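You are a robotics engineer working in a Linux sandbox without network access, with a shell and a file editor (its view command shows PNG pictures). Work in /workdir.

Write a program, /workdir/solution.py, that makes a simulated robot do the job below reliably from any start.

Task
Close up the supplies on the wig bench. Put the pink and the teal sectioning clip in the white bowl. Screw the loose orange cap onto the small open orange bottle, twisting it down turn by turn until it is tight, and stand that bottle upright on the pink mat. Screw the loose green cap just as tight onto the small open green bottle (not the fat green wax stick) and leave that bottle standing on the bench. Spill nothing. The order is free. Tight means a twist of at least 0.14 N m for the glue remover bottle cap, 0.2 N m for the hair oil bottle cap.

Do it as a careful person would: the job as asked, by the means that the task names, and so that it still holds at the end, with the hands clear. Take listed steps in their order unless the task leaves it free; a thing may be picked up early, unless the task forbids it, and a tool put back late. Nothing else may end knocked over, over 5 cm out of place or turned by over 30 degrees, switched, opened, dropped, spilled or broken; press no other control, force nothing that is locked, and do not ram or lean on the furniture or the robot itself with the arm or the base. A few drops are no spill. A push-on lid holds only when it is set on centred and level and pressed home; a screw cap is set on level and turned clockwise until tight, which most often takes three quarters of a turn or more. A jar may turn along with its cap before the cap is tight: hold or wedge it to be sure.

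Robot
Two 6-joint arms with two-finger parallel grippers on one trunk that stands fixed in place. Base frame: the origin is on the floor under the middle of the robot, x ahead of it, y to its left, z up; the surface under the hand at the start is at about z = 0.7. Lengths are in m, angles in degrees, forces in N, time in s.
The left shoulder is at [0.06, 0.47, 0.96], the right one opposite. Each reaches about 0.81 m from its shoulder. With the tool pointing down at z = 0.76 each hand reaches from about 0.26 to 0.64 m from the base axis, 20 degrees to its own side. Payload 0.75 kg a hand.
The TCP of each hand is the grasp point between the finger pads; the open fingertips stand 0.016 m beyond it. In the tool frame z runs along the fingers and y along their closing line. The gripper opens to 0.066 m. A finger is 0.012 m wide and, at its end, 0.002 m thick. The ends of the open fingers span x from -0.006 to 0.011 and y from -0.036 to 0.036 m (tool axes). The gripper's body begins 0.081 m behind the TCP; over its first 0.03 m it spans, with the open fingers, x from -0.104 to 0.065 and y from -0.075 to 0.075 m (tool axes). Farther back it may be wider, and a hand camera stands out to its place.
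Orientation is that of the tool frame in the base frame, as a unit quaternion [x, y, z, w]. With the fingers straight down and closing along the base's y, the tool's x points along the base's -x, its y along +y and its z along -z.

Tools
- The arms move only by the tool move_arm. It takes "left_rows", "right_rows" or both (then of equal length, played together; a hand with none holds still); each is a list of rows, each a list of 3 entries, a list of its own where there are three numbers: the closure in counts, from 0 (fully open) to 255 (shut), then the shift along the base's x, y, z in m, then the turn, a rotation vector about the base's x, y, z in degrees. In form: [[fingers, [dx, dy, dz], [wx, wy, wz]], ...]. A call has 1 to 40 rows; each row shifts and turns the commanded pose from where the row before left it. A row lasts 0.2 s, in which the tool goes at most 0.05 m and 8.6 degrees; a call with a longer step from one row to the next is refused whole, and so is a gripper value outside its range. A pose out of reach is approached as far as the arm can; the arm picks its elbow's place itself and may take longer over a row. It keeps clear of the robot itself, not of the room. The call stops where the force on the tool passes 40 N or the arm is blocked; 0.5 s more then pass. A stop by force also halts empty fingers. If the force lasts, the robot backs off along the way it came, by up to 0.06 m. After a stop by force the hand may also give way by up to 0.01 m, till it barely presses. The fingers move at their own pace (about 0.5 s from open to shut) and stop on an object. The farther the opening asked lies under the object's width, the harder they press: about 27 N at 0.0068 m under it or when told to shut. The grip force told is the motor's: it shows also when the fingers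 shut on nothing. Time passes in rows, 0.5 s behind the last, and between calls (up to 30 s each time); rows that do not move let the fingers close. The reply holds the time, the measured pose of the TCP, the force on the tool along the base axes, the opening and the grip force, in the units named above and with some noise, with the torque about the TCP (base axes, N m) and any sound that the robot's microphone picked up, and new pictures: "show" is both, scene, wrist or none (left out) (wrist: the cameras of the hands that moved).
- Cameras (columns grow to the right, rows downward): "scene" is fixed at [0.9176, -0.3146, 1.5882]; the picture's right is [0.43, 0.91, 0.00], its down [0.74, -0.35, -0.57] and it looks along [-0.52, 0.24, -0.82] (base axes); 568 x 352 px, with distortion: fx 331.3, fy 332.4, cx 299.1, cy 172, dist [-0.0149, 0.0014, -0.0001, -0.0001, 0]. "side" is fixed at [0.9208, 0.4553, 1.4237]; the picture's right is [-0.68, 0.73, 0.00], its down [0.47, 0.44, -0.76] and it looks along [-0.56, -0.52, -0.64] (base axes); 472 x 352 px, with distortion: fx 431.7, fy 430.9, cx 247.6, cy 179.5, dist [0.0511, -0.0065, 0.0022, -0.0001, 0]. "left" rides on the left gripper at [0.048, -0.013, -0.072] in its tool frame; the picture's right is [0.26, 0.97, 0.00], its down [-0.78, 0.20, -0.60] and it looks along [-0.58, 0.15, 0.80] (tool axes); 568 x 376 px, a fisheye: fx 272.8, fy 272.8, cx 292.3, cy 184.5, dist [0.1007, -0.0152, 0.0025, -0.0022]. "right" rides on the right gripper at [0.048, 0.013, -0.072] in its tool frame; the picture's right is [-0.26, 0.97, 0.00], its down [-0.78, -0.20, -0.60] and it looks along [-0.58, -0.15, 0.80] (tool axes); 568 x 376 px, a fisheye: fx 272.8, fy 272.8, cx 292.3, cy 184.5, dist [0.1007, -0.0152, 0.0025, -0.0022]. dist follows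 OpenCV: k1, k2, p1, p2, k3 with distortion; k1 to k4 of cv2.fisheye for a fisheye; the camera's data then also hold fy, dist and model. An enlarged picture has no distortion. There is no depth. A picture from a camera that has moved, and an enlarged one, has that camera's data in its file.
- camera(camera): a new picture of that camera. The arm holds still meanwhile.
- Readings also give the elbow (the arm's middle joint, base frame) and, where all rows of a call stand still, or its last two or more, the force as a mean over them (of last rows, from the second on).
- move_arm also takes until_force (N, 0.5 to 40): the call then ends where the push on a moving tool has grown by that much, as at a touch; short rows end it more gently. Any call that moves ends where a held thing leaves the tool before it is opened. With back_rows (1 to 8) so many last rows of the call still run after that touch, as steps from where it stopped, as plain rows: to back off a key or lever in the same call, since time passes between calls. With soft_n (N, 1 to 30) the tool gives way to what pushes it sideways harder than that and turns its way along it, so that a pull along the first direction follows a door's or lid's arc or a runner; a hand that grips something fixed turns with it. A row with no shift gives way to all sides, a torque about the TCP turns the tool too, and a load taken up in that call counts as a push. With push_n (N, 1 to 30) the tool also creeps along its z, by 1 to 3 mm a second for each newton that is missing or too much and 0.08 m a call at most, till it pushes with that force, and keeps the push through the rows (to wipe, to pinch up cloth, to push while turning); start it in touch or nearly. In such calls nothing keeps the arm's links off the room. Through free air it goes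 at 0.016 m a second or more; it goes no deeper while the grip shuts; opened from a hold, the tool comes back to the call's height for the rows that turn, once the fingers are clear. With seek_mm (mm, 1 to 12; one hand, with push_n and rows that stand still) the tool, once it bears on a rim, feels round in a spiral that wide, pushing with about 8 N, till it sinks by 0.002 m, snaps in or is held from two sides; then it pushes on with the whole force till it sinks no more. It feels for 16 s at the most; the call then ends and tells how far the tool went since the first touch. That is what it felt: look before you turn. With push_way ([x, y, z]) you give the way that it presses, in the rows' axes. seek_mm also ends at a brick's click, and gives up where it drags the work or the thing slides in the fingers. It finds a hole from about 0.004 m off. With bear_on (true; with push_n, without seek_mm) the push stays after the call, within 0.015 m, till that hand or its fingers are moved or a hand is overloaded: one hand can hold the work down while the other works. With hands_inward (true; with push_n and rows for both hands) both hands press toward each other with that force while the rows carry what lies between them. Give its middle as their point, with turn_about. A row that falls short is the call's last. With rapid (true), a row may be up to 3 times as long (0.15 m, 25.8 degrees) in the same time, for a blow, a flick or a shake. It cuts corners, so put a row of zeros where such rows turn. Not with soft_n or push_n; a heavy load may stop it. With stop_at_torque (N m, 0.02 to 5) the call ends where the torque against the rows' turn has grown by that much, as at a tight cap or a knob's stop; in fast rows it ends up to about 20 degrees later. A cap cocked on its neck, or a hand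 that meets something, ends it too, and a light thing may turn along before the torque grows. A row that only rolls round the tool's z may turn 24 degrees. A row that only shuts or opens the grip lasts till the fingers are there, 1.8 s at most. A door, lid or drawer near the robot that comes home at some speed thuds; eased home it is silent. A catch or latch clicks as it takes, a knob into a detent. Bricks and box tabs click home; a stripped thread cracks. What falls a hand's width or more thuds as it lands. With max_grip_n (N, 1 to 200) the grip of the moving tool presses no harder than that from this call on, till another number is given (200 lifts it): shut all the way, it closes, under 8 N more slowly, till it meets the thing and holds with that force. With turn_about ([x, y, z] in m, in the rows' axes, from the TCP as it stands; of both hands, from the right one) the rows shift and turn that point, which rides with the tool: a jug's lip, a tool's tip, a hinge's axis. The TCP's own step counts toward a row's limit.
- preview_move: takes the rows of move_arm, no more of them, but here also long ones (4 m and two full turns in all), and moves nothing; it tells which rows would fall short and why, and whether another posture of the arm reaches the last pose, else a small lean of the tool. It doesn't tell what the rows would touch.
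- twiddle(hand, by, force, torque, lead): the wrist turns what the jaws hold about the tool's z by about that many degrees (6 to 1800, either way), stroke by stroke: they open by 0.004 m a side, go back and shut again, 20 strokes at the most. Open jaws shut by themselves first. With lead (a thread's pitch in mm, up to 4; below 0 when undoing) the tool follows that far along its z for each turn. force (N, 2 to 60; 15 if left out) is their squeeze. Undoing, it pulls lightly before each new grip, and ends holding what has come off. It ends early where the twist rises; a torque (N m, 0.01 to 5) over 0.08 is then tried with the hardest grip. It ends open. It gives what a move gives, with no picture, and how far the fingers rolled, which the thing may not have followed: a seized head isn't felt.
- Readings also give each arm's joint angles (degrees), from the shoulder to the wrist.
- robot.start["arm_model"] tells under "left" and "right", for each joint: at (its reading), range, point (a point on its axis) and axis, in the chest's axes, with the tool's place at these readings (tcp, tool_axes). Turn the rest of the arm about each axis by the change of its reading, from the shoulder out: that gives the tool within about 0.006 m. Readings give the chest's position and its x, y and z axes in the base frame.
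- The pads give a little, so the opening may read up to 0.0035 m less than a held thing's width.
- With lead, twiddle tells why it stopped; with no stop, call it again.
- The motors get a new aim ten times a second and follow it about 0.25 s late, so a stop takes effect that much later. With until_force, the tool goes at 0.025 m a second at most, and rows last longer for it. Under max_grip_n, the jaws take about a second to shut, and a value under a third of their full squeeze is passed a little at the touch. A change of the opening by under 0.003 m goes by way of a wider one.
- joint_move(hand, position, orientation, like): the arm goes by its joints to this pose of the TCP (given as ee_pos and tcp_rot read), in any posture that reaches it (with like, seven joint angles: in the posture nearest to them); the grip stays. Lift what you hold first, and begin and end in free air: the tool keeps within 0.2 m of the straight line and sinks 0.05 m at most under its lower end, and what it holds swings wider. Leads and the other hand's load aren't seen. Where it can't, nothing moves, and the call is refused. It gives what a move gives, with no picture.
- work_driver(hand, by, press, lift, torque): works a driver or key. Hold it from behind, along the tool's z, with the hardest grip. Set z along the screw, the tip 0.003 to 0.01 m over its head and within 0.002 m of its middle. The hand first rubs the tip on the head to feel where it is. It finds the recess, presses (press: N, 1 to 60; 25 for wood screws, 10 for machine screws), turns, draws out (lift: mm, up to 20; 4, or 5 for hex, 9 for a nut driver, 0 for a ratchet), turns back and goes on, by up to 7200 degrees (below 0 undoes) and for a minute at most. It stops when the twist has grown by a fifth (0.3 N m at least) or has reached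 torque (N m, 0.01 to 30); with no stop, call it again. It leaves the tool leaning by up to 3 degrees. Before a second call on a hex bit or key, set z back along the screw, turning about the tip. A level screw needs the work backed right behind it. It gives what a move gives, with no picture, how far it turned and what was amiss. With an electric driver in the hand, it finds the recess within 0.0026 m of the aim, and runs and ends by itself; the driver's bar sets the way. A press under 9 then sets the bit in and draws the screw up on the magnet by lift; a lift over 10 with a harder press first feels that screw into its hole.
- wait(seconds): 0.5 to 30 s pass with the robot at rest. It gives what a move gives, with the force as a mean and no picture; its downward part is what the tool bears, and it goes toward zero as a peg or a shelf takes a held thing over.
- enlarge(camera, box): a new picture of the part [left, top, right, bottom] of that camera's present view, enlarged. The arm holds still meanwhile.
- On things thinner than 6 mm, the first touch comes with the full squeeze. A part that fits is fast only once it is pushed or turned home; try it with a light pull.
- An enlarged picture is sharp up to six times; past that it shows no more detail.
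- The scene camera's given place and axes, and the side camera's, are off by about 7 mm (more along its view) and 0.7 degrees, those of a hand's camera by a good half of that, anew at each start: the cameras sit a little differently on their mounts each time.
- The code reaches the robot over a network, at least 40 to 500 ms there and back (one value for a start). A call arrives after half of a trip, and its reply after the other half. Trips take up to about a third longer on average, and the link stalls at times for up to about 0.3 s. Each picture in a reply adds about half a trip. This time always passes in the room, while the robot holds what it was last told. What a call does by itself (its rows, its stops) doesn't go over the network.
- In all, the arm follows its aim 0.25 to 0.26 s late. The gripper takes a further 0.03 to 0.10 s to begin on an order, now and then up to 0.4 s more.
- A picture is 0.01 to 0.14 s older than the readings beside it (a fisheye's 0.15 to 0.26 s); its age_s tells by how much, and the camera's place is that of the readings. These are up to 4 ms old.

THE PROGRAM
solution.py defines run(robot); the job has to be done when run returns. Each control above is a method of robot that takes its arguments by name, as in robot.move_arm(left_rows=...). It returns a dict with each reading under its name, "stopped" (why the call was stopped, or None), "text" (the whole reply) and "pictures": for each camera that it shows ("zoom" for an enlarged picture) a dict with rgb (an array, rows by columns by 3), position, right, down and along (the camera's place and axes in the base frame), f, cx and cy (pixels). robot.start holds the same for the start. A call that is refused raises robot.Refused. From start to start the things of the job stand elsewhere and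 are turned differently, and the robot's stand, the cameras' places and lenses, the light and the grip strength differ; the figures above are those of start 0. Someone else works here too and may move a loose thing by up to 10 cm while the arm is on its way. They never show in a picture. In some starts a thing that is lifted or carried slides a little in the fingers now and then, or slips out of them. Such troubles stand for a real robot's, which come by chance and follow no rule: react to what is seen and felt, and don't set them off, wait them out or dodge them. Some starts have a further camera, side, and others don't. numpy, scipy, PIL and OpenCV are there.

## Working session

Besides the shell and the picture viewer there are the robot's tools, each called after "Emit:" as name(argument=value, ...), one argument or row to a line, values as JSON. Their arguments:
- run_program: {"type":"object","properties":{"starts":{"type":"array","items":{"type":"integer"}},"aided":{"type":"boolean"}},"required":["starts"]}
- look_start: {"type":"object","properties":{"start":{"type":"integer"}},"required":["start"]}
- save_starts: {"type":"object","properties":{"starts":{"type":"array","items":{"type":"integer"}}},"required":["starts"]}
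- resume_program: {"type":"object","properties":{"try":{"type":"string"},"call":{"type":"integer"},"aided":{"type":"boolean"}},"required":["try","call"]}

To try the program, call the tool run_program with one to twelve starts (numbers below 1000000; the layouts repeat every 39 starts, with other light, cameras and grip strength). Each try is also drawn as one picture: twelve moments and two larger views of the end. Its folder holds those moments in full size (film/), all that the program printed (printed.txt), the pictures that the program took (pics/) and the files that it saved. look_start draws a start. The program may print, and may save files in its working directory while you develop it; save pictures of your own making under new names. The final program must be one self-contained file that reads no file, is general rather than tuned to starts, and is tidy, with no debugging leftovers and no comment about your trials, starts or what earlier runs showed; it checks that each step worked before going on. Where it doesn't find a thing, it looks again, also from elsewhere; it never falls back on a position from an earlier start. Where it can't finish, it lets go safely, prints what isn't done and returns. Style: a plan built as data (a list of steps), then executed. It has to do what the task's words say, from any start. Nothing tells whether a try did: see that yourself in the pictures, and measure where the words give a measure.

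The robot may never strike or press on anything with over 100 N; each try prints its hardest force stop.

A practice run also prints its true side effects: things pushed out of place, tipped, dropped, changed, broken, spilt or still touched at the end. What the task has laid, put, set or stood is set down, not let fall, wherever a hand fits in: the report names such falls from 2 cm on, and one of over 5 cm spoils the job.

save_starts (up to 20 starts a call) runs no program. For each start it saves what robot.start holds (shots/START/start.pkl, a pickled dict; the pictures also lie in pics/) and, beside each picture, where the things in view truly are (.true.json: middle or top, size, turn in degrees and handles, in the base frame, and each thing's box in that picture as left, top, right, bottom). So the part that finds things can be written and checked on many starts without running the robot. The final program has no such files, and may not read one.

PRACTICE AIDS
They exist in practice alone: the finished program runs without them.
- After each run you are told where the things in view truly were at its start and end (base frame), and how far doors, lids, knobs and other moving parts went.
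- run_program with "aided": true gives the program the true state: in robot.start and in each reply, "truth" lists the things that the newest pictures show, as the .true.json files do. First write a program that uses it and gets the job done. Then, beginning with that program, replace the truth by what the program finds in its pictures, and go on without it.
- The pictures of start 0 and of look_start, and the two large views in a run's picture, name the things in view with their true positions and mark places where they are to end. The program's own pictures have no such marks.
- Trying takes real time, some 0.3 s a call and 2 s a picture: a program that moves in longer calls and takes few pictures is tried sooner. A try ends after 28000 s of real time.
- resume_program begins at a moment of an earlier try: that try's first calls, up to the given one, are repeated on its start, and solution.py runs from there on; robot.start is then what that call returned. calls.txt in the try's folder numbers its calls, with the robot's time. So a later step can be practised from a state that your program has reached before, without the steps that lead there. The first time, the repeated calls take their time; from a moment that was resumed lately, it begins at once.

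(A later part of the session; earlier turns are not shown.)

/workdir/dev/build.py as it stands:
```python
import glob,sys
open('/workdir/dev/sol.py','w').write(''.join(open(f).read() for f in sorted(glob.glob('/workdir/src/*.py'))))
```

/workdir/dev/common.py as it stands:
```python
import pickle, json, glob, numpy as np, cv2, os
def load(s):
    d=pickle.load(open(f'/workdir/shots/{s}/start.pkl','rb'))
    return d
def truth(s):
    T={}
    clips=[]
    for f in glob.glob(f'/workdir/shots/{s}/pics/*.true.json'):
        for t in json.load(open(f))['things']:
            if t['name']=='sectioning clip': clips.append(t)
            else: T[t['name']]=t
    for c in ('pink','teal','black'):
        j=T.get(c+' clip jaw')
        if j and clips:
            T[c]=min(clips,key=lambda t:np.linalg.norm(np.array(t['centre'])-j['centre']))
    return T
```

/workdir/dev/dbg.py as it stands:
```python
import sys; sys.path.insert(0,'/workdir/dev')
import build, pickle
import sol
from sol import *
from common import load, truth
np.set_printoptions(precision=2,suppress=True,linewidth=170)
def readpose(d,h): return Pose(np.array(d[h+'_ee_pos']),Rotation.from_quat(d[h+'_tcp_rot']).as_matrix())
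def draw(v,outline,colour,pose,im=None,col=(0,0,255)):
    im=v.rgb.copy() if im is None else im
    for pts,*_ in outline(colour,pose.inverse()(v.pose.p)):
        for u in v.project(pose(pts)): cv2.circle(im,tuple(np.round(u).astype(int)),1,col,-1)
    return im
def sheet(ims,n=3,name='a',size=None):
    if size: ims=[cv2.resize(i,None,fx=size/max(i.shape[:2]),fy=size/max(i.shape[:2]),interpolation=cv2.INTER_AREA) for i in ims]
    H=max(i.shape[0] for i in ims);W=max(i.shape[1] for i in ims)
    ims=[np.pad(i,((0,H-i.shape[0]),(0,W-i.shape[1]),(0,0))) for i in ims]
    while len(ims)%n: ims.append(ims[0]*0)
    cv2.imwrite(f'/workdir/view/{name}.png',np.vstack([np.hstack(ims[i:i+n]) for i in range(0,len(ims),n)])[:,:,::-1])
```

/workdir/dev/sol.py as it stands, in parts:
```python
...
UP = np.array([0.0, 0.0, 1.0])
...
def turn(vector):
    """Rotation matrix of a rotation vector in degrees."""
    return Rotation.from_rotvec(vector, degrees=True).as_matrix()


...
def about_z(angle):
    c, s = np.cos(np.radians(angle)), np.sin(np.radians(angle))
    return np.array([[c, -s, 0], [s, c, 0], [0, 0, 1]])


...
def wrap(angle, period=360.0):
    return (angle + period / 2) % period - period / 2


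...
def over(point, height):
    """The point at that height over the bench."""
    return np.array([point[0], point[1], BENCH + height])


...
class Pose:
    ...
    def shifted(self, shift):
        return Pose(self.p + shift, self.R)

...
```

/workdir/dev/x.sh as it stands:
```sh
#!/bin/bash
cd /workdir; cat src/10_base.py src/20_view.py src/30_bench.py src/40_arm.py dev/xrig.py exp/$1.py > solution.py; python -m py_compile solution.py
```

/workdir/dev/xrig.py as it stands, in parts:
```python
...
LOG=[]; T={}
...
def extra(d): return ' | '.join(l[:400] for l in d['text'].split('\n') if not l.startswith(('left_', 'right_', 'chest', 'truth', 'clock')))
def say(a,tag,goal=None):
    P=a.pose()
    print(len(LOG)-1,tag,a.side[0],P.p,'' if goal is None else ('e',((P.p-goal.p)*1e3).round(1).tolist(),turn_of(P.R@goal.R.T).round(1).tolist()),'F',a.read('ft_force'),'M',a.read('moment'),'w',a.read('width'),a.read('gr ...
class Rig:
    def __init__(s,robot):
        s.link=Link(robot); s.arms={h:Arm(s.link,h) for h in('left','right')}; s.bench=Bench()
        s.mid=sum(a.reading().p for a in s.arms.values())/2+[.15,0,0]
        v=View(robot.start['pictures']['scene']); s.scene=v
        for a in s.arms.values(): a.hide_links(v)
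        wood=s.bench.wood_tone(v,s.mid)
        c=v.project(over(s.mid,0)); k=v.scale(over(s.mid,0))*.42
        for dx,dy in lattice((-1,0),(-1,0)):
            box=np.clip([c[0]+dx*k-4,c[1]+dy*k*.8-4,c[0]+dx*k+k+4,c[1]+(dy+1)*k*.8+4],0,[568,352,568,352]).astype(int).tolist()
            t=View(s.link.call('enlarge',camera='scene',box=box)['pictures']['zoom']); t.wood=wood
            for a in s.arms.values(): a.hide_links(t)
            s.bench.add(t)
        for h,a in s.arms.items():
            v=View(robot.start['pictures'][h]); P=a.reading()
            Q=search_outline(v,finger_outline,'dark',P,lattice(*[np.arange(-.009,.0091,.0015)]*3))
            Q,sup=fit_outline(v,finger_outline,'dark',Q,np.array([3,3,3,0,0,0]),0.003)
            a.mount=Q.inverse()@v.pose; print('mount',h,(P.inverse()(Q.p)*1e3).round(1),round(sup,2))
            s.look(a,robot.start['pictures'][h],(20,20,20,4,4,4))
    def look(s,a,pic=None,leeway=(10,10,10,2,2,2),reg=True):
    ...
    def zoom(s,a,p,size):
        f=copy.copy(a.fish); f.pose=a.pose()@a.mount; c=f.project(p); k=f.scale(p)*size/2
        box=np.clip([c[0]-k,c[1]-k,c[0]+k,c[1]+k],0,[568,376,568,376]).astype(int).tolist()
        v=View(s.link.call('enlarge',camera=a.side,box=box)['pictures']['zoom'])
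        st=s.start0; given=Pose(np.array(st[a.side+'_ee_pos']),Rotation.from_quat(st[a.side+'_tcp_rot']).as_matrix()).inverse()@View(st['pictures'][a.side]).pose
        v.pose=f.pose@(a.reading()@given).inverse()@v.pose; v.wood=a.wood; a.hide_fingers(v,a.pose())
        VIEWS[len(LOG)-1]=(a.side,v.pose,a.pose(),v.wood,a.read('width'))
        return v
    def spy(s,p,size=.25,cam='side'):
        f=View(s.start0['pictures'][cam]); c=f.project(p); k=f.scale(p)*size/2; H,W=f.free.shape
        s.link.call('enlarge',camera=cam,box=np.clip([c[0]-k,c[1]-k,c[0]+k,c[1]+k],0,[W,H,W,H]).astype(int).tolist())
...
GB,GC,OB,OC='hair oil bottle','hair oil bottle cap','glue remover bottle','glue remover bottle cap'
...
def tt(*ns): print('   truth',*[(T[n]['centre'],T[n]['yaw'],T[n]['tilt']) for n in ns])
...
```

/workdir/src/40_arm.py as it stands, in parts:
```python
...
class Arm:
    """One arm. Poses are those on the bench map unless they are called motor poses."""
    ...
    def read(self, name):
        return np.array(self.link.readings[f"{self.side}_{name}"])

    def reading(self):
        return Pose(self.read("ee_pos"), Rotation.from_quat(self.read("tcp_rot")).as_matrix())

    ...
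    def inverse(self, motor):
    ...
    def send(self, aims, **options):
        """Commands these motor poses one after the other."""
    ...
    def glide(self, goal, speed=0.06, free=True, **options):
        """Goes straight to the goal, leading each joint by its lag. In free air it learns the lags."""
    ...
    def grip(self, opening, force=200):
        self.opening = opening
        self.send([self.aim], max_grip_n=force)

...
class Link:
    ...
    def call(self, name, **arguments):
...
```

```bash
cd /workdir && head -c 2600 runs/006_start0/printed.txt; cat > dev/pics.py <<'EOF'
from dbg import *
log=pickle.load(open(f'/workdir/runs/{sys.argv[1]}/log.pkl','rb'))
if len(sys.argv)==2: print([(i,n[0]+k['camera'][0]) for i,(n,k,d) in enumerate(log) if n in('camera','enlarge')]); sys.exit()
ims=[]
for i in map(int,sys.argv[2:]):
    im=list(log[i][2]['pictures'].values())[0]['rgb'].copy(); cv2.putText(im,str(i),(5,25),0,.8,(255,255,0),2); ims.append(im)
sheet(ims,3,size=460)
EOF
cat > dev/lags.py <<'EOF'
from dbg import *
log=pickle.load(open(f'/workdir/runs/{sys.argv[1]}/log.pkl','rb')); h=sys.argv[2]; a,b=map(int,sys.argv[3:5])
class L: pass
l=L(); l.readings=log[0][2]; A=Arm(l,h); C=A.reading(); pq=pc=A.inverse(C)
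for i,(n,k,d) in enumerate(log):
    if 'left_ee_pos' not in d: continue
    l.readings=d
    if n=='joint_move' and k['hand']==h: C=Pose(np.array(k['position']),Rotation.from_quat(k['orientation']).as_matrix())
    for r in k.get(h+'_rows',[]): C=Pose(C.p+r[1],turn(r[2])@C.R)
    q=A.inverse(A.reading()); c=A.inverse(C)
    if a<=i<=b: print(i,len(k.get(h+'_rows',[])),'dc',c-pc,'dq',q-pq,'lag',c-q,(A.reading().p*1e3).round(1),q[1:3].round(0),d['clock'])
    pq,pc=q,c
EOF
cd dev; python lags.py 006_start0 left 94 108;  python lags.py 006_start0 left 116 126; python pics.py 006_start0
```

```text
mount left [ 1.1  0.6 -2.4] 0.9
4 look l 0.64 [-17.6  -3.    9.4] [-1.9  0.7  2.4]
mount right [-0.  -1.8  2.8] 1.0
4 look r 0.63 [-2.6 11.7  7.1] [ 0.9 -0.1 -0.6]
6 look l 0.67 [-15.6   2.5   3.6] [-2.2  0.2  2.1]
9 look l 0.65 [-15.9   3.2   3.2] [-2.3  0.4  2.4]
   locate [0.5142 0.0843 0.7013] 0.63 guess [0.525 0.075 0.746]
20 at bottle l [0.5158 0.0827 0.7496] ('e', [0.2, -0.4, -0.1], [0.1, -0.1, -0.0]) F [ 5.7 -5.1 -1.6] M [ 0.14  0.15 -0.02] w 0.0659 0.0
21 look l 0.26 [-15.3   2.9   1.5] [-1.9  0.7  3. ]
22 shut l [0.5159 0.0823 0.7479] ('e', [0.3, -0.8, -1.8], [0.6, -0.0, 0.5]) F [ 5.4 -4.6  0.4] M [0.01 0.14 0.02] w 0.0326 27.2
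26 look l 0.34 [-14.3   2.5   1.8] [-1.8  1.1  3.1]
   truth ([0.524, 0.077, 0.749], 6.0, 0)
31 look l 0.34 [-16.    2.2   2.5] [-1.8  0.9  3.3]
38 over l [0.4642 0.0959 0.7599] ('e', [2.8, -2.9, 10.3], [-0.2, -0.6, 0.4]) F [ 0.4 -1.3  4.7] M [-0.36 -0.4  -0.05] w 0.0321 26.9
39 set0 l [0.4646 0.0956 0.7595] ('e', [3.2, -3.2, 9.9], [-0.4, -0.9, 0.1]) F [ 1.7 -2.7 25.8] M [0.37 0.38 0.07] w 0.0321 27.3
40 set-0.003 l [0.4653 0.0948 0.7592] ('e', [3.9, -4.0, 9.6], [-0.8, -1.3, -0.1]) F [-2.1  1.2 27.7] M [0.19 0.14 0.01] w 0.0321 27.4
41 set-0.006 l [0.4659 0.0944 0.7593] ('e', [4.5, -4.4, 9.7], [-0.9, -1.3, -0.1]) F [-15.7  14.7  29.4] M [-0.01  0.11  0.03] w 0.0321 27.0
43 open l [0.4641 0.0962 0.7571] ('e', [2.7, -2.6, 7.5], [-0.7, -1.0, -0.1]) F [ 2.4 -4.5  1.1] M [-0.17 -0.18  0.03] w 0.0659 0.1
45 look l 0.50 [-16.5   1.8   3.4] [-2.   0.5  3. ]
   locate [0.4646 0.0972 0.7008] 0.70 guess [0.46 0.1  0.  ]
   truth ([0.476, 0.088, 0.746], 3.0, 0)
51 look l 0.65 [-15.5   7.3   2.3] [-2.3  0.4  2.9]
   locate [0.5803 0.1394 0.7002] 1.00 guess [0.59  0.13  0.708]
60 hover l [0.5803 0.1402 0.7422] ('e', [1.7, -0.3, 24.2], [-0.3, -0.6, -0.4]) F [10.4 -8.4 -3.1] M [ 0.22  0.21 -0.01] w 0.044 0.1
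67 down l [0.5789 0.1397 0.7212] ('e', [0.3, -0.8, 3.2], [-0.0, 0.2, -0.0]) F [ 2.3 -2.9  3.2] M [0.32 0.23 0.02] w 0.044 0.0
68 look l 0.39 [-16.2   8.5   1.8] [-2.5  0.2  2.8]
   locate [0.581  0.1403 0.6999] 1.00 guess [0.5803 0.1394 0.7002]
   cap in tool [0.003  0.0004 0.0116]
70 shut l [0.5798 0.1432 0.7208] ('e', [1.3, 2.7, 2.8], [-0.4, 0.4, 0.3]) F [-13.6   7.9   4.2] M [-0.08 -0.42 -0.03] w 0.0225 26.8
71 lift l [0.5746 0.145  0.73  ] ('e', [-4.0, 4.5, 12.0], [0.7, 1.5, 0.2]) F [ 19.6 -12.9 -10.1] M [-0.26 -0.26  0.01] w 0.0225 26.5
72 look l 0.52 [-16.    8.    2.2] [-2.7  0.5  2.9]
   truth ([0.586, 0.134, 0.718], -89.0, 2)
78 look l 0.34 [-18.1   9.7   2. ] [-1.9  0.6  3.2]
85 over l [0.5169 0.211  0.7223] ('e', [-1.4, 096 4 dc [-0.51  3.9  -0.91  0.   -1.98  0.55] dq [-0.36  2.95 -0.68 -0.08 -1.53  0.84] lag [-0.1  -0.49 -0.59 -0.25 -0.4   0.12] [531.9 197.4 733.8] [56. 62.] 113.2
97 2 dc [-0.01 -2.39  0.9   0.25 -0.6  -0.45] dq [-0.04 -0.06  0.54 -0.03 -0.95 -0.14] lag [-0.07 -2.82 -0.23  0.03 -0.04 -0.18] [532.4 197.6 731.9] [56. 63.] 114.3
98 2 dc [ 0.03 -0.24 -0.46  0.12  0.49 -0.35] dq [-0.07 -0.47  0.12  0.16 -0.06 -0.51] lag [ 0.03 -2.59 -0.81 -0.01  0.5  -0.02] [533.6 197.1 735.8] [56. 63.] 115.4
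99 2 dc [ 0.27  2.33 -0.22 -0.04  0.25  0.31] dq [ 0.2  -0.07  0.1  -0.02  0.34  0.21] lag [ 0.1  -0.19 -1.14 -0.02  0.41  0.08] [531.4 196.3 736. ] [56. 63.] 116.5
100 2 dc [-0.3   0.31 -0.32 -0.01 -0.55 -0.14] dq [-0.03  0.41 -0.56  0.    0.15 -0.04] lag [-0.17 -0.29 -0.9  -0.04 -0.28 -0.03] [532.6 195.9 734.7] [56. 63.] 117.7
101 1 dc [ 0.14 -1.15  0.33 -0.22  0.35  0.05] dq [ 0.02  0.01 -0.04 -0.16 -0.05  0.09] lag [-0.05 -1.45 -0.52 -0.1   0.12 -0.07] [533.1 196.  734.8] [56. 63.] 118.6
102 3 dc [-0.21  3.43 -0.67  0.2  -2.39 -0.02] dq [-0.11  1.97  0.05  0.05 -2.16 -0.28] lag [-0.15  0.01 -1.24  0.05 -0.12  0.2 ] [532.8 197.1 715.9] [58. 63.] 119.9
103 2 dc [ 0.03  0.3  -0.34  0.06  0.7   0.15] dq [-0.    0.09 -0.19  0.    0.1  -0.01] lag [-0.12  0.22 -1.39  0.1   0.48  0.35] [533.2 196.9 715.9] [58. 62.] 121.0
104 2 dc [ 0.03  0.21 -0.15  0.05  0.06  0.27] dq [-0.1   0.43 -0.86  0.32  0.94 -0.17] lag [ 0.01 -0.01 -0.68 -0.16 -0.4   0.79] [533.3 196.9 715.6] [59. 62.] 122.2
105 2 dc [ 0.22 -2.83  1.16 -0.62 -0.6   0.44] dq [ 0.05 -0.29  0.57 -0.28 -0.69  0.32] lag [ 0.18 -2.55 -0.09 -0.5  -0.31  0.92] [533.6 197.1 715.8] [58. 62.] 123.3
106 2 dc [ 0.08  2.6   0.14  0.02 -0.19  0.13] dq [-0.01 -0.15  0.35 -0.12 -0.52  0.42] lag [ 0.27  0.21 -0.3  -0.37  0.02  0.63] [534.1 197.3 715.7] [58. 63.] 124.4
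107 2 dc [ 0.09  0.22 -0.7   0.34  0.19 -0.95] dq [ 0.02  0.   -0.03  0.    0.02 -0.35] lag [ 0.34  0.42 -0.97 -0.03  0.19  0.02] [534.1 197.1 715.8] [58. 63.] 125.5
108 1 dc [-0.25 -1.48  0.33 -0.23 -0.08  0.3 ] dq [-0.01  0.02 -0.03  0.    0.02 -0.12] lag [ 0.1  -1.08 -0.6  -0.27  0.09  0.44] [534.2 197.1 715.8] [58. 62.] 126.5
116 1 dc [ 0.21  1.34 -0.24 -0.02  0.1  -0.01] dq [-0.01 -0.01  0.12 -0.15 -0.18  0.03] lag [ 0.   -1.56 -0.51  0.02  0.12 -0.12] [475.1  80.9 838.4] [52. 49.] 137.5
119 4 dc [-0.82  2.    4.05  0.25 -5.02 -0.91] dq [-0.74  0.85  3.46  0.18 -4.42 -0.6 ] lag [-0.08 -0.4   0.08  0.09 -0.48 -0.42] [477.4  87.7 812.4] [53. 53.] 140.5
120 2 dc [ 0.42 -2.7   0.22  0.24 -0.31 -0.21] dq [ 0.31 -0.4   0.98  0.26 -1.18 -0.4 ] lag [ 0.03 -2.7  -0.68  0.07  0.39 -0.24] [474.9  84.6 811.4] [52. 54.] 141.6
121 2 dc [-0.28  2.52 -0.71 -0.02  0.52  0.45] dq [-0.2  -0.   -0.    0.16  0.06 -0.09] lag [-0.05 -0.18 -1.39 -0.11  0.84  0.31] [475.7  85.8 811.4] [52. 54.] 142.7
122 2 dc [ 0.03  0.22 -0.6  -0.19  0.6   0.28] dq [ 0.04  0.31 -0.79 -0.2   0.93  0.33] lag [-0.06 -0.27 -1.2  -0.1   0.52  0.25] [475.8  86.1 812.3] [53. 53.] 143.8
123 2 dc [-0.01 -2.52  0.03  0.02 -0.52 -0.54] dq [-0.06  0.17 -0.9   0.06  0.22 -0.09] lag [-0.02 -2.96 -0.28 -0.13 -0.22 -0.2 ] [478.4  84.2 815.2] [53. 52.] 145.1
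124 2 dc [ 0.1  -0.26  0.68 -0.03 -0.35  0.04] dq [ 0.03 -0.58  1.1  -0.09 -0.73  0.08] lag [ 0.05 -2.63 -0.7  -0.07  0.16 -0.24] [477.4  85.1 815.4] [52. 53.] 146.2
125 1 dc [-0.05  1.18 -0.25  0.06  0.17  0.27] dq [ 0.   -0.02  0.06 -0.04 -0.15 -0.13] lag [-0.   -1.43 -1.01  0.03  0.49  0.16] [477.7  85.  815.3] [52. 53.] 147.1
[(1, 'es'), (2, 'es'), (3, 'es'), (4, 'es'), (6, 'cl'), (9, 'cl'), (10, 'el'), (21, 'cl'), (26, 'cl'), (31, 'cl'), (45, 'cl'), (46, 'el'), (51, 'cl'), (52, 'el'), (68, 'cl'), (69, 'el'), (72, 'cl'), (73, 'el'), (78, 'cl'), (94, 'cl'), (95, 'el'), (109, 'cl'), (110, 'el'), (113, 'el'), (117, 'cl'), (118, 'el'), (126, 'cl'), (127, 'el'), (128, 'es')]
```

```bash
cd /workdir/dev; python pics.py 006_start0 21 26 31 73 110 113 126 127 128; python - <<'EOF'
import pickle
log=pickle.load(open('/workdir/runs/006_start0/log.pkl','rb'))
for i in range(20,45):
    n,k,d=log[i]; t=[x for x in d.get('truth') or [] if x['name']=='glue remover bottle']
    print(i,n,d.get('left_ee_pos'),d.get('left_width'),t and (t[0]['centre'],t[0]['tilt']),[l for l in d['text'].split('\n') if not l.startswith(('left_','right_','chest','truth','clock'))])
EOF
```

```text
20 move_arm [0.5258, 0.07, 0.7464] 0.0659 ([0.525, 0.075, 0.746], 0) ["left joints allow a turn about the tool's z of: [170.0, -170.0]"]
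21 camera None None ([0.525, 0.075, 0.746], 0) ['taken']
22 move_arm [0.5257, 0.0701, 0.7464] 0.0326 ([0.525, 0.075, 0.747], 0) ["left joints allow a turn about the tool's z of: [170.0, -170.0]"]
23 move_arm [0.5246, 0.0725, 0.7571] 0.0326 ([0.524, 0.078, 0.757], 1) ["left joints allow a turn about the tool's z of: [170.0, -170.0]"]
24 move_arm [0.5247, 0.0717, 0.759] 0.0337 ([0.524, 0.077, 0.748], 1) ["left joints allow a turn about the tool's z of: [170.0, -170.0]"]
25 move_arm [0.5243, 0.0721, 0.7597] 0.0321 ([0.524, 0.077, 0.748], 0) ["left joints allow a turn about the tool's z of: [170.0, -170.0]"]
26 camera None None ([0.524, 0.077, 0.749], 0) ['taken']
27 move_arm [0.4699, 0.0876, 0.7626] 0.0321 ([0.47, 0.093, 0.751], 1) ["left joints allow a turn about the tool's z of: [170.0, -170.0]"]
28 move_arm [0.4707, 0.0855, 0.7619] 0.0321 ([0.471, 0.092, 0.751], 2) ["left joints allow a turn about the tool's z of: [170.0, -170.0]"]
29 move_arm [0.4703, 0.0863, 0.7597] 0.0321 ([0.47, 0.092, 0.748], 1) ["left joints allow a turn about the tool's z of: [170.0, -170.0]"]
30 move_arm [0.4701, 0.0867, 0.7596] 0.0321 ([0.47, 0.093, 0.748], 1) ["left joints allow a turn about the tool's z of: [170.0, -170.0]"]
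31 camera None None ([0.47, 0.093, 0.748], 1) ['taken']
32 move_arm [0.4727, 0.0849, 0.7577] 0.0321 ([0.472, 0.091, 0.747], 1) ["left joints allow a turn about the tool's z of: [170.0, -170.0]"]
33 move_arm [0.4732, 0.0846, 0.7576] 0.0321 ([0.473, 0.091, 0.747], 1) ["left joints allow a turn about the tool's z of: [170.0, -170.0]"]
34 move_arm [0.4732, 0.0847, 0.7575] 0.0321 ([0.473, 0.091, 0.747], 1) ["left joints allow a turn about the tool's z of: [170.0, -170.0]"]
35 move_arm [0.4731, 0.0845, 0.7575] 0.0321 ([0.473, 0.09, 0.747], 1) ["left joints allow a turn about the tool's z of: [170.0, -170.0]"]
36 move_arm [0.4737, 0.0845, 0.7574] 0.0321 ([0.473, 0.09, 0.746], 1) ["left joints allow a turn about the tool's z of: [170.0, -170.0]"]
37 move_arm [0.4744, 0.0835, 0.7572] 0.0321 ([0.474, 0.09, 0.746], 1) ["left joints allow a turn about the tool's z of: [170.0, -170.0]"]
38 move_arm [0.4744, 0.0834, 0.7574] 0.0321 ([0.474, 0.089, 0.746], 1) ["left joints allow a turn about the tool's z of: [170.0, -170.0]"]
39 move_arm [0.4748, 0.0831, 0.757] 0.0321 ([0.475, 0.089, 0.746], 1) ["left joints allow a turn about the tool's z of: [170.0, -170.0]"]
40 move_arm [0.4755, 0.0823, 0.7567] 0.0321 ([0.475, 0.089, 0.746], 1) ["left joints allow a turn about the tool's z of: [170.0, -170.0]"]
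41 move_arm [0.4761, 0.0819, 0.7568] 0.0321 ([0.476, 0.088, 0.746], 1) ["left joints allow a turn about the tool's z of: [170.0, -170.0]"]
42 move_arm [0.4764, 0.0818, 0.7572] 0.0321 ([0.477, 0.088, 0.747], 1) ["left joints allow a turn about the tool's z of: [170.0, -170.0]"]
43 move_arm [0.4743, 0.0837, 0.7546] 0.0659 ([0.476, 0.088, 0.746], 0) ["left joints allow a turn about the tool's z of: [170.0, -170.0]"]
44 move_arm [0.4688, 0.0896, 0.8273] 0.0659 ([0.476, 0.088, 0.746], 0) ["left joints allow a turn about the tool's z of: [170.0, -170.0]"]
```

View /workdir/view/a.png

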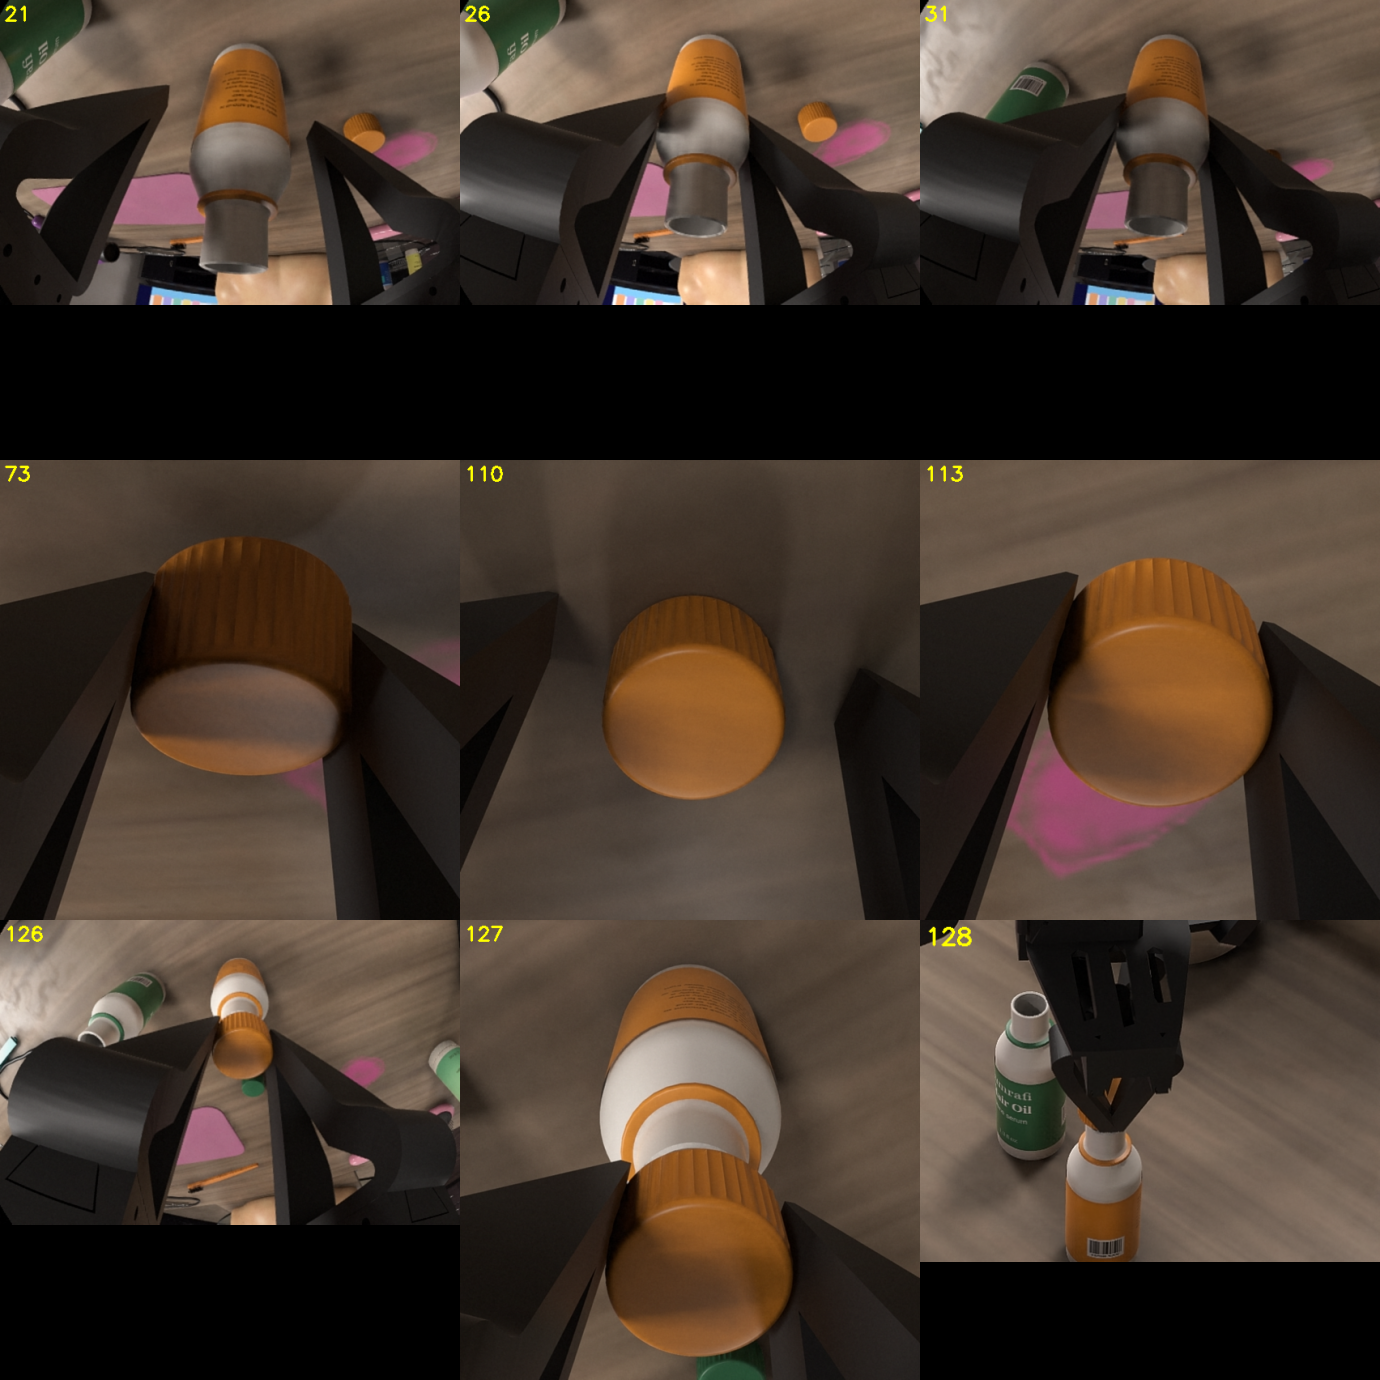

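```bash
cd /workdir && cat > exp/e3.py <<'EOF'
RESUME='/workdir/runs/006_start0/m1.pkl'
def body(g,l,r):
    G=S['G']; g.look(l,reg=False)
    for dz in (.002,-.002,-.005,-.008):
        l.glide(G.shifted(UP*dz),.01,free=False); say(l,'dz%g'%dz,G); tt(OC,OB)
    g.zoom(l,over(S['st'],.085),.07)
    for i in range(6):
        d=g.link.call('twiddle',hand='left',by=120,force=15,torque=.07,lead=3); say(l,'tw',G); tt(OC,OB); print(extra(d))
    g.zoom(l,over(S['st'],.085),.07); g.spy(G.p,.15)
EOF
dev/x.sh e3
```

```text
(no output)
```

Emit:
resume_program(
  try="006_start0",
  call=128,
  aided=true,
)

```text
start 0: the program ran to its end; ended at 215 s after 14 calls; force stops 0; side effects: none; picture: runs/007_start0/film.png
truly, at the start (base frame, m): sectioning clip middle [0.275, 0.185, 0.705], turned 26.0 degrees; tint bowl middle [0.267, -0.042, 0.729], turned -1.0 degrees; sectioning clip middle [0.384, -0.232, 0.705], turned 88.0 degrees; glue remover bottle middle [0.525, 0.075, 0.746], turned 12.0 degrees; heat mat top [0.63, -0.17, 0.703], turned 82.0 degrees; hair oil bottle middle [0.445, 0.014, 0.746], turned 90.0 degrees; pink clip jaw middle [0.275, 0.185, 0.712], turned to -0.0 degrees (shut 0.0, open 28.0); teal clip jaw middle [0.384, -0.233, 0.712], turned to -0.0 degrees (shut 0.0, open 28.0); black clip jaw middle [0.518, 0.31, 0.712], turned to -0.0 degrees (shut 0.0, open 28.0); sectioning clip middle [0.519, 0.31, 0.705], turned -1.0 degrees; wax stick cap middle [0.66, 0.28, 0.806], turned -78.0 degrees; hot comb cord middle [0.47, -0.325, 0.717]; glue remover bottle cap middle [0.59, 0.13, 0.708], turned -90.0 degrees; green hair wax stick middle [0.66, 0.28, 0.758], turned -78.0 degrees; hair oil bottle cap middle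 [0.58, 0.05, 0.708], turned -90.0 degrees; hot comb dial middle [0.501, -0.375, 0.732], turned to 0.0 degrees (shut 0.0, open 240.0)
truly, at the end (base frame, m): sectioning clip middle [0.275, 0.185, 0.705], turned 26.0 degrees; tint bowl middle [0.267, -0.042, 0.729], turned -1.0 degrees; sectioning clip middle [0.384, -0.232, 0.705], turned 88.0 degrees; glue remover bottle middle [0.476, 0.088, 0.746], turned -100.0 degrees; heat mat top [0.63, -0.17, 0.703], turned 82.0 degrees; hair oil bottle middle [0.445, 0.014, 0.746], turned 90.0 degrees; glue remover bottle cap middle [0.476, 0.088, 0.791], turned 151.0 degrees; hair oil bottle cap middle [0.58, 0.05, 0.708], turned -90.0 degrees; pink clip jaw middle [0.275, 0.185, 0.712], turned to -0.0 degrees (shut 0.0, open 28.0); black clip jaw middle [0.518, 0.31, 0.712], turned to -0.0 degrees (shut 0.0, open 28.0); sectioning clip middle [0.519, 0.31, 0.705], turned -1.0 degrees; wax stick cap middle [0.66, 0.28, 0.806], turned -78.0 degrees; green hair wax stick middle [0.66, 0.28, 0.758], turned -78.0 degrees; green wax stick twist base middle [0.66, 0.28, 0.706], turned to -0.0 degrees (shut 0.0, open 540.0); silicone heat mat middle [0.63, -0.17, 0.701], turned 82.0 degrees; teal clip jaw middle [0.384, -0.233, 0.712], turned to -0.0 degrees (shut 0.0, open 28.0)
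truly, parts that move: pink clip jaw turns from 0 (shut) to 28 (open) degrees: -0 at the start, -0 to -0 on the way, -0 at the end; teal clip jaw turns from 0 (shut) to 28 (open) degrees: -0 at the start, -0 to -0 on the way, -0 at the end; black clip jaw turns from 0 (shut) to 28 (open) degrees: -0 at the start, -0 to -0 on the way, -0 at the end; hot comb dial turns from 0 (shut) to 240 (open) degrees: 0 at the start, 0 to 0 on the way, 0 at the end; green wax stick twist base turns from 0 (shut) to 540 (open) degrees: -0 at the start, -0 to -0 on the way, -0 at the end; spray trigger turns from 0 (shut) to 22 (open) degrees: -0 at the start, -0 to -0 on the way, -0 at the end
 0.0223 26.9
   truth ([0.475, 0.09, 0.802], -99.0, 0) ([0.476, 0.088, 0.746], 3.0, 0)
3 dz-0.002 l [0.4666 0.0953 0.8118] ('e', [1.4, -0.7, 0.4], [-0.1, -0.1, 0.0]) F [-10.7  10.    3.3] M [0.27 0.34 0.02] w 0.0223 26.8
   truth ([0.477, 0.089, 0.8], -99.0, 1) ([0.476, 0.088, 0.746], 3.0, 0)
4 dz-0.005 l [0.4664 0.0953 0.8082] ('e', [1.2, -0.7, -3.2], [-0.1, -0.1, 0.0]) F [ 2.6 -3.2  4.9] M [0.05 0.19 0.01] w 0.0223 26.8
   truth ([0.476, 0.088, 0.797], -99.0, 1) ([0.476, 0.088, 0.746], 3.0, 0)
5 dz-0.008 l [0.4656 0.0958 0.8038] ('e', [0.4, -0.2, -7.6], [0.1, 0.1, 0.0]) F [-1.7  3.3  4.7] M [0.23 0.38 0.02] w 0.0223 27.5
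   truth ([0.475, 0.089, 0.792], -99.0, 0) ([0.476, 0.089, 0.747], 3.0, 0)
7 tw l [0.4643 0.0984 0.8204] ('e', [-0.9, 2.4, 9.0], [-1.2, 2.7, -151.1]) F [-5.6  4.2 -1.6] M [-0.28 -0.25  0.06] w 0.0659 0.1
   truth ([0.476, 0.088, 0.791], 151.0, 0) ([0.476, 0.088, 0.746], -100.0, 0)
stopped: the force on the tool changed by as much as was asked; the commanded pose is now the measured one | fingers rolled: 110.0 | strokes: 3
8 tw l [0.4645 0.0977 0.8222] ('e', [-0.7, 1.7, 10.8], [-1.2, 2.7, -151.1]) F [-10.3   9.8  -1.5] M [-0.28 -0.28 -0.02] w 0.0008 0.1
   truth ([0.476, 0.088, 0.791], 151.0, 0) ([0.476, 0.088, 0.746], -100.0, 0)
fingers rolled: 0.0 | strokes: 0 | stopped: the jaws are shut, and hold nothing
9 tw l [0.4646 0.0976 0.8225] ('e', [-0.6, 1.6, 11.1], [-1.2, 2.7, -151.1]) F [-8.2  7.8 -1.3] M [-0.21 -0.28 -0.06] w 0.0008 0.0
   truth ([0.476, 0.088, 0.791], 151.0, 0) ([0.476, 0.088, 0.746], -100.0, 0)
fingers rolled: 0.0 | strokes: 0 | stopped: the jaws are shut, and hold nothing
10 tw l [0.4647 0.0975 0.8227] ('e', [-0.5, 1.5, 11.3], [-1.1, 2.7, -151.1]) F [-6.7  4.8 -0.8] M [-0.22 -0.21 -0.01] w 0.0008 0.1
   truth ([0.476, 0.088, 0.791], 151.0, 0) ([0.476, 0.088, 0.746], -100.0, 0)
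fingers rolled: 0.0 | strokes: 0 | stopped: the jaws are shut, and hold nothing
11 tw l [0.4648 0.0975 0.8226] ('e', [-0.4, 1.5, 11.2], [-1.1, 2.7, -151.1]) F [-0.3  0.3 -0.1] M [-0.12 -0.1   0.  ] w 0.0008 0.0
   truth ([0.476, 0.088, 0.791], 151.0, 0) ([0.476, 0.088, 0.746], -100.0, 0)
fingers rolled: 0.0 | strokes: 0 | stopped: the jaws are shut, and hold nothing
12 tw l [0.4647 0.0975 0.8225] ('e', [-0.5, 1.5, 11.1], [-1.1, 2.7, -151.1]) F [0.7 0.5 0.1] M [-0.03 -0.02  0.01] w 0.0008 0.0
   truth ([0.476, 0.088, 0.791], 151.0, 0) ([0.476, 0.088, 0.746], -100.0, 0)
fingers rolled: 0.0 | strokes: 0 | stopped: the jaws are shut, and hold nothing
```

```bash
cd /workdir && cat >> dev/xrig.py <<'EOF'
def roll(a,deg,step=8,**k):
    n=int(abs(deg)/step)+1; A=a.aim
    a.send([Pose(A.p,A.R@about_z(deg*i/n)) for i in range(1,n+1)],**k)
def brief(a,tag,C,B):
    print(len(LOG)-1,tag,(a.reading().p*1e3).round(1),'F',a.read('ft_force'),'Mz',a.read('moment')[2],'cap',T[C]['centre'],T[C]['yaw'],T[C]['tilt'],'b',T[B]['centre'][2],T[B]['yaw'],T[B]['tilt'],'rel',wrap(T[C]['yaw']-T[B]['yaw']),extra(LOG[-1][2]))
EOF
cat > exp/e3.py <<'EOF'
RESUME='/workdir/runs/006_start0/m1.pkl'
def body(g,l,r):
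    G=S['G']
    l.glide(G.shifted(UP*-.012),.015,free=False); brief(l,'seat',OC,OB)
    for i in range(5):
        roll(l,30); brief(l,'roll',OC,OB)
        l.send([l.aim.shifted(-.005*UP)])
    l.grip(.034); brief(l,'open',OC,OB); roll(l,-280); brief(l,'back',OC,OB); l.grip(0); brief(l,'shut',OC,OB)
    for f in (5,10,15,20):
        roll(l,60,push_n=f); brief(l,'roll%d'%f,OC,OB)
EOF
dev/x.sh e3
```

```text
(no output)
```

Emit:
resume_program(
  try="006_start0",
  call=128,
  aided=true,
)

```text
start 0: the program ran to its end; ended at 180 s after 17 calls; force stops 1, the hardest at 40 N; side effects: glue remover tipped; hair oil is still touched; picture: runs/008_start0/film.png
truly, at the start (base frame, m): sectioning clip middle [0.275, 0.185, 0.705], turned 26.0 degrees; tint bowl middle [0.267, -0.042, 0.729], turned -1.0 degrees; sectioning clip middle [0.384, -0.232, 0.705], turned 88.0 degrees; glue remover bottle middle [0.525, 0.075, 0.746], turned 12.0 degrees; heat mat top [0.63, -0.17, 0.703], turned 82.0 degrees; hair oil bottle middle [0.445, 0.014, 0.746], turned 90.0 degrees; pink clip jaw middle [0.275, 0.185, 0.712], turned to -0.0 degrees (shut 0.0, open 28.0); teal clip jaw middle [0.384, -0.233, 0.712], turned to -0.0 degrees (shut 0.0, open 28.0); black clip jaw middle [0.518, 0.31, 0.712], turned to -0.0 degrees (shut 0.0, open 28.0); sectioning clip middle [0.519, 0.31, 0.705], turned -1.0 degrees; wax stick cap middle [0.66, 0.28, 0.806], turned -78.0 degrees; hot comb cord middle [0.47, -0.325, 0.717]; glue remover bottle cap middle [0.59, 0.13, 0.708], turned -90.0 degrees; green hair wax stick middle [0.66, 0.28, 0.758], turned -78.0 degrees; hair oil bottle cap middle [0.58, 0.05, 0.708], turned -90.0 degrees; hot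 comb dial middle [0.501, -0.375, 0.732], turned to 0.0 degrees (shut 0.0, open 240.0)
truly, at the end (base frame, m): sectioning clip middle [0.275, 0.185, 0.705], turned 26.0 degrees; tint bowl middle [0.267, -0.042, 0.729], turned -1.0 degrees; sectioning clip middle [0.384, -0.232, 0.705], turned 88.0 degrees; glue remover bottle middle [0.472, 0.156, 0.717], turned 37.0 degrees; heat mat top [0.63, -0.17, 0.703], turned 82.0 degrees; hair oil bottle middle [0.445, 0.014, 0.747], turned 90.0 degrees; hair oil bottle cap middle [0.58, 0.05, 0.708], turned -90.0 degrees; glue remover bottle cap middle [0.446, 0.19, 0.717], turned -143.0 degrees; sectioning clip middle [0.519, 0.31, 0.705], turned -1.0 degrees; black clip jaw middle [0.518, 0.31, 0.712], turned to -0.0 degrees (shut 0.0, open 28.0); pink clip jaw middle [0.275, 0.185, 0.712], turned to -0.0 degrees (shut 0.0, open 28.0); green wax stick twist base middle [0.66, 0.28, 0.706], turned to -0.0 degrees (shut 0.0, open 540.0); green hair wax stick middle [0.66, 0.28, 0.758], turned -78.0 degrees; wax stick cap middle [0.66, 0.28, 0.806], turned -78.0 degrees; silicone heat mat middle [0.63, -0.17, 0.701], turned 82.0 degrees; teal clip jaw middle [0.384, -0.233, 0.712], turned to -0.0 degrees (shut 0.0, open 28.0)
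truly, parts that move: pink clip jaw turns from 0 (shut) to 28 (open) degrees: -0 at the start, -0 to -0 on the way, -0 at the end; teal clip jaw turns from 0 (shut) to 28 (open) degrees: -0 at the start, -0 to -0 on the way, -0 at the end; black clip jaw turns from 0 (shut) to 28 (open) degrees: -0 at the start, -0 to -0 on the way, -0 at the end; hot comb dial turns from 0 (shut) to 240 (open) degrees: 0 at the start, 0 to 0 on the way, 0 at the end; green wax stick twist base turns from 0 (shut) to 540 (open) degrees: -0 at the start, -0 to -0 on the way, -0 at the end
1 seat [477.4  85.1 799.3] F [-20.4  18.4   3.5] Mz -0.01 cap [0.477, 0.089, 0.792] -99.0 0 b 0.747 3.0 0 rel -102.0 left joints allow a turn about the tool's z of: [170.0, -170.0]
2 roll [478.3  83.8 799.2] F [-18.7  17.4   3.7] Mz 0.01 cap [0.478, 0.088, 0.792] -129.0 1 b 0.747 -24.0 0 rel -105.0 left joints allow a turn about the tool's z of: [140.0, -200.0]
4 roll [479.1  81.9 799. ] F [ 1.5 -3.2  9.8] Mz 0.04 cap [0.48, 0.086, 0.791] -159.0 1 b 0.746 -29.0 0 rel -130.0 left joints allow a turn about the tool's z of: [110.0, -230.0]
6 roll [479.3  80.7 798.4] F [ 10.3 -11.   14.1] Mz 0.06 cap [0.481, 0.084, 0.791] 172.0 1 b 0.746 -32.0 1 rel -156.0 left joints allow a turn about the tool's z of: [80.0, -260.0]
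8 roll [481.   80.2 797.9] F [ 1.4 -2.  14.7] Mz 0.06 cap [0.483, 0.083, 0.79] 141.0 1 b 0.746 -35.0 0 rel 176.0 left joints allow a turn about the tool's z of: [50.0, -290.0]
10 roll [482.6  79.7 797.4] F [-4.9  4.1 16.9] Mz 0.05 cap [0.485, 0.082, 0.79] 111.0 0 b 0.746 -36.0 1 rel 147.0 left joints allow a turn about the tool's z of: [20.0, -320.0]
12 open [478.4  84.1 772.8] F [-6.1  5.9  3.5] Mz 0.0 cap [0.485, 0.085, 0.79] 110.0 0 b 0.746 -37.0 0 rel 147.0 left joints allow a turn about the tool's z of: [20.0, -320.0]
13 back [476.3  86.4 767.6] F [-15.8  14.4   1.4] Mz -0.03 cap [0.426, 0.176, 0.717] -141.0 90 b 0.717 37.0 90 rel -178.0 left joints allow a turn about the tool's z of: [300.0, -40.0]
14 shut [476.3  86.5 767.9] F [-2.4  3.7  1.7] Mz -0.01 cap [0.426, 0.176, 0.717] -141.0 90 b 0.717 37.0 90 rel -178.0 left joints allow a turn about the tool's z of: [300.0, -40.0]
15 roll5 [477.1  86.  747. ] F [-17.8  15.1   5.3] Mz 0.01 cap [0.426, 0.176, 0.717] -141.0 90 b 0.717 37.0 90 rel -178.0 left joints allow a turn about the tool's z of: [240.0, -100.0]
16 roll10 [479.   85.  715.9] F [-11.5   9.1   8.6] Mz 0.07 cap [0.441, 0.187, 0.717] -143.0 90 b 0.717 37.0 90 rel -180.0 left joints allow a turn about the tool's z of: [180.0, -160.0]
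TROUBLE the left arm stopped: stopped in row 3 (left hand): the force on the tool passed its limit at 40 N (the readings are from after the stop); the commanded pose is now the measured one
```

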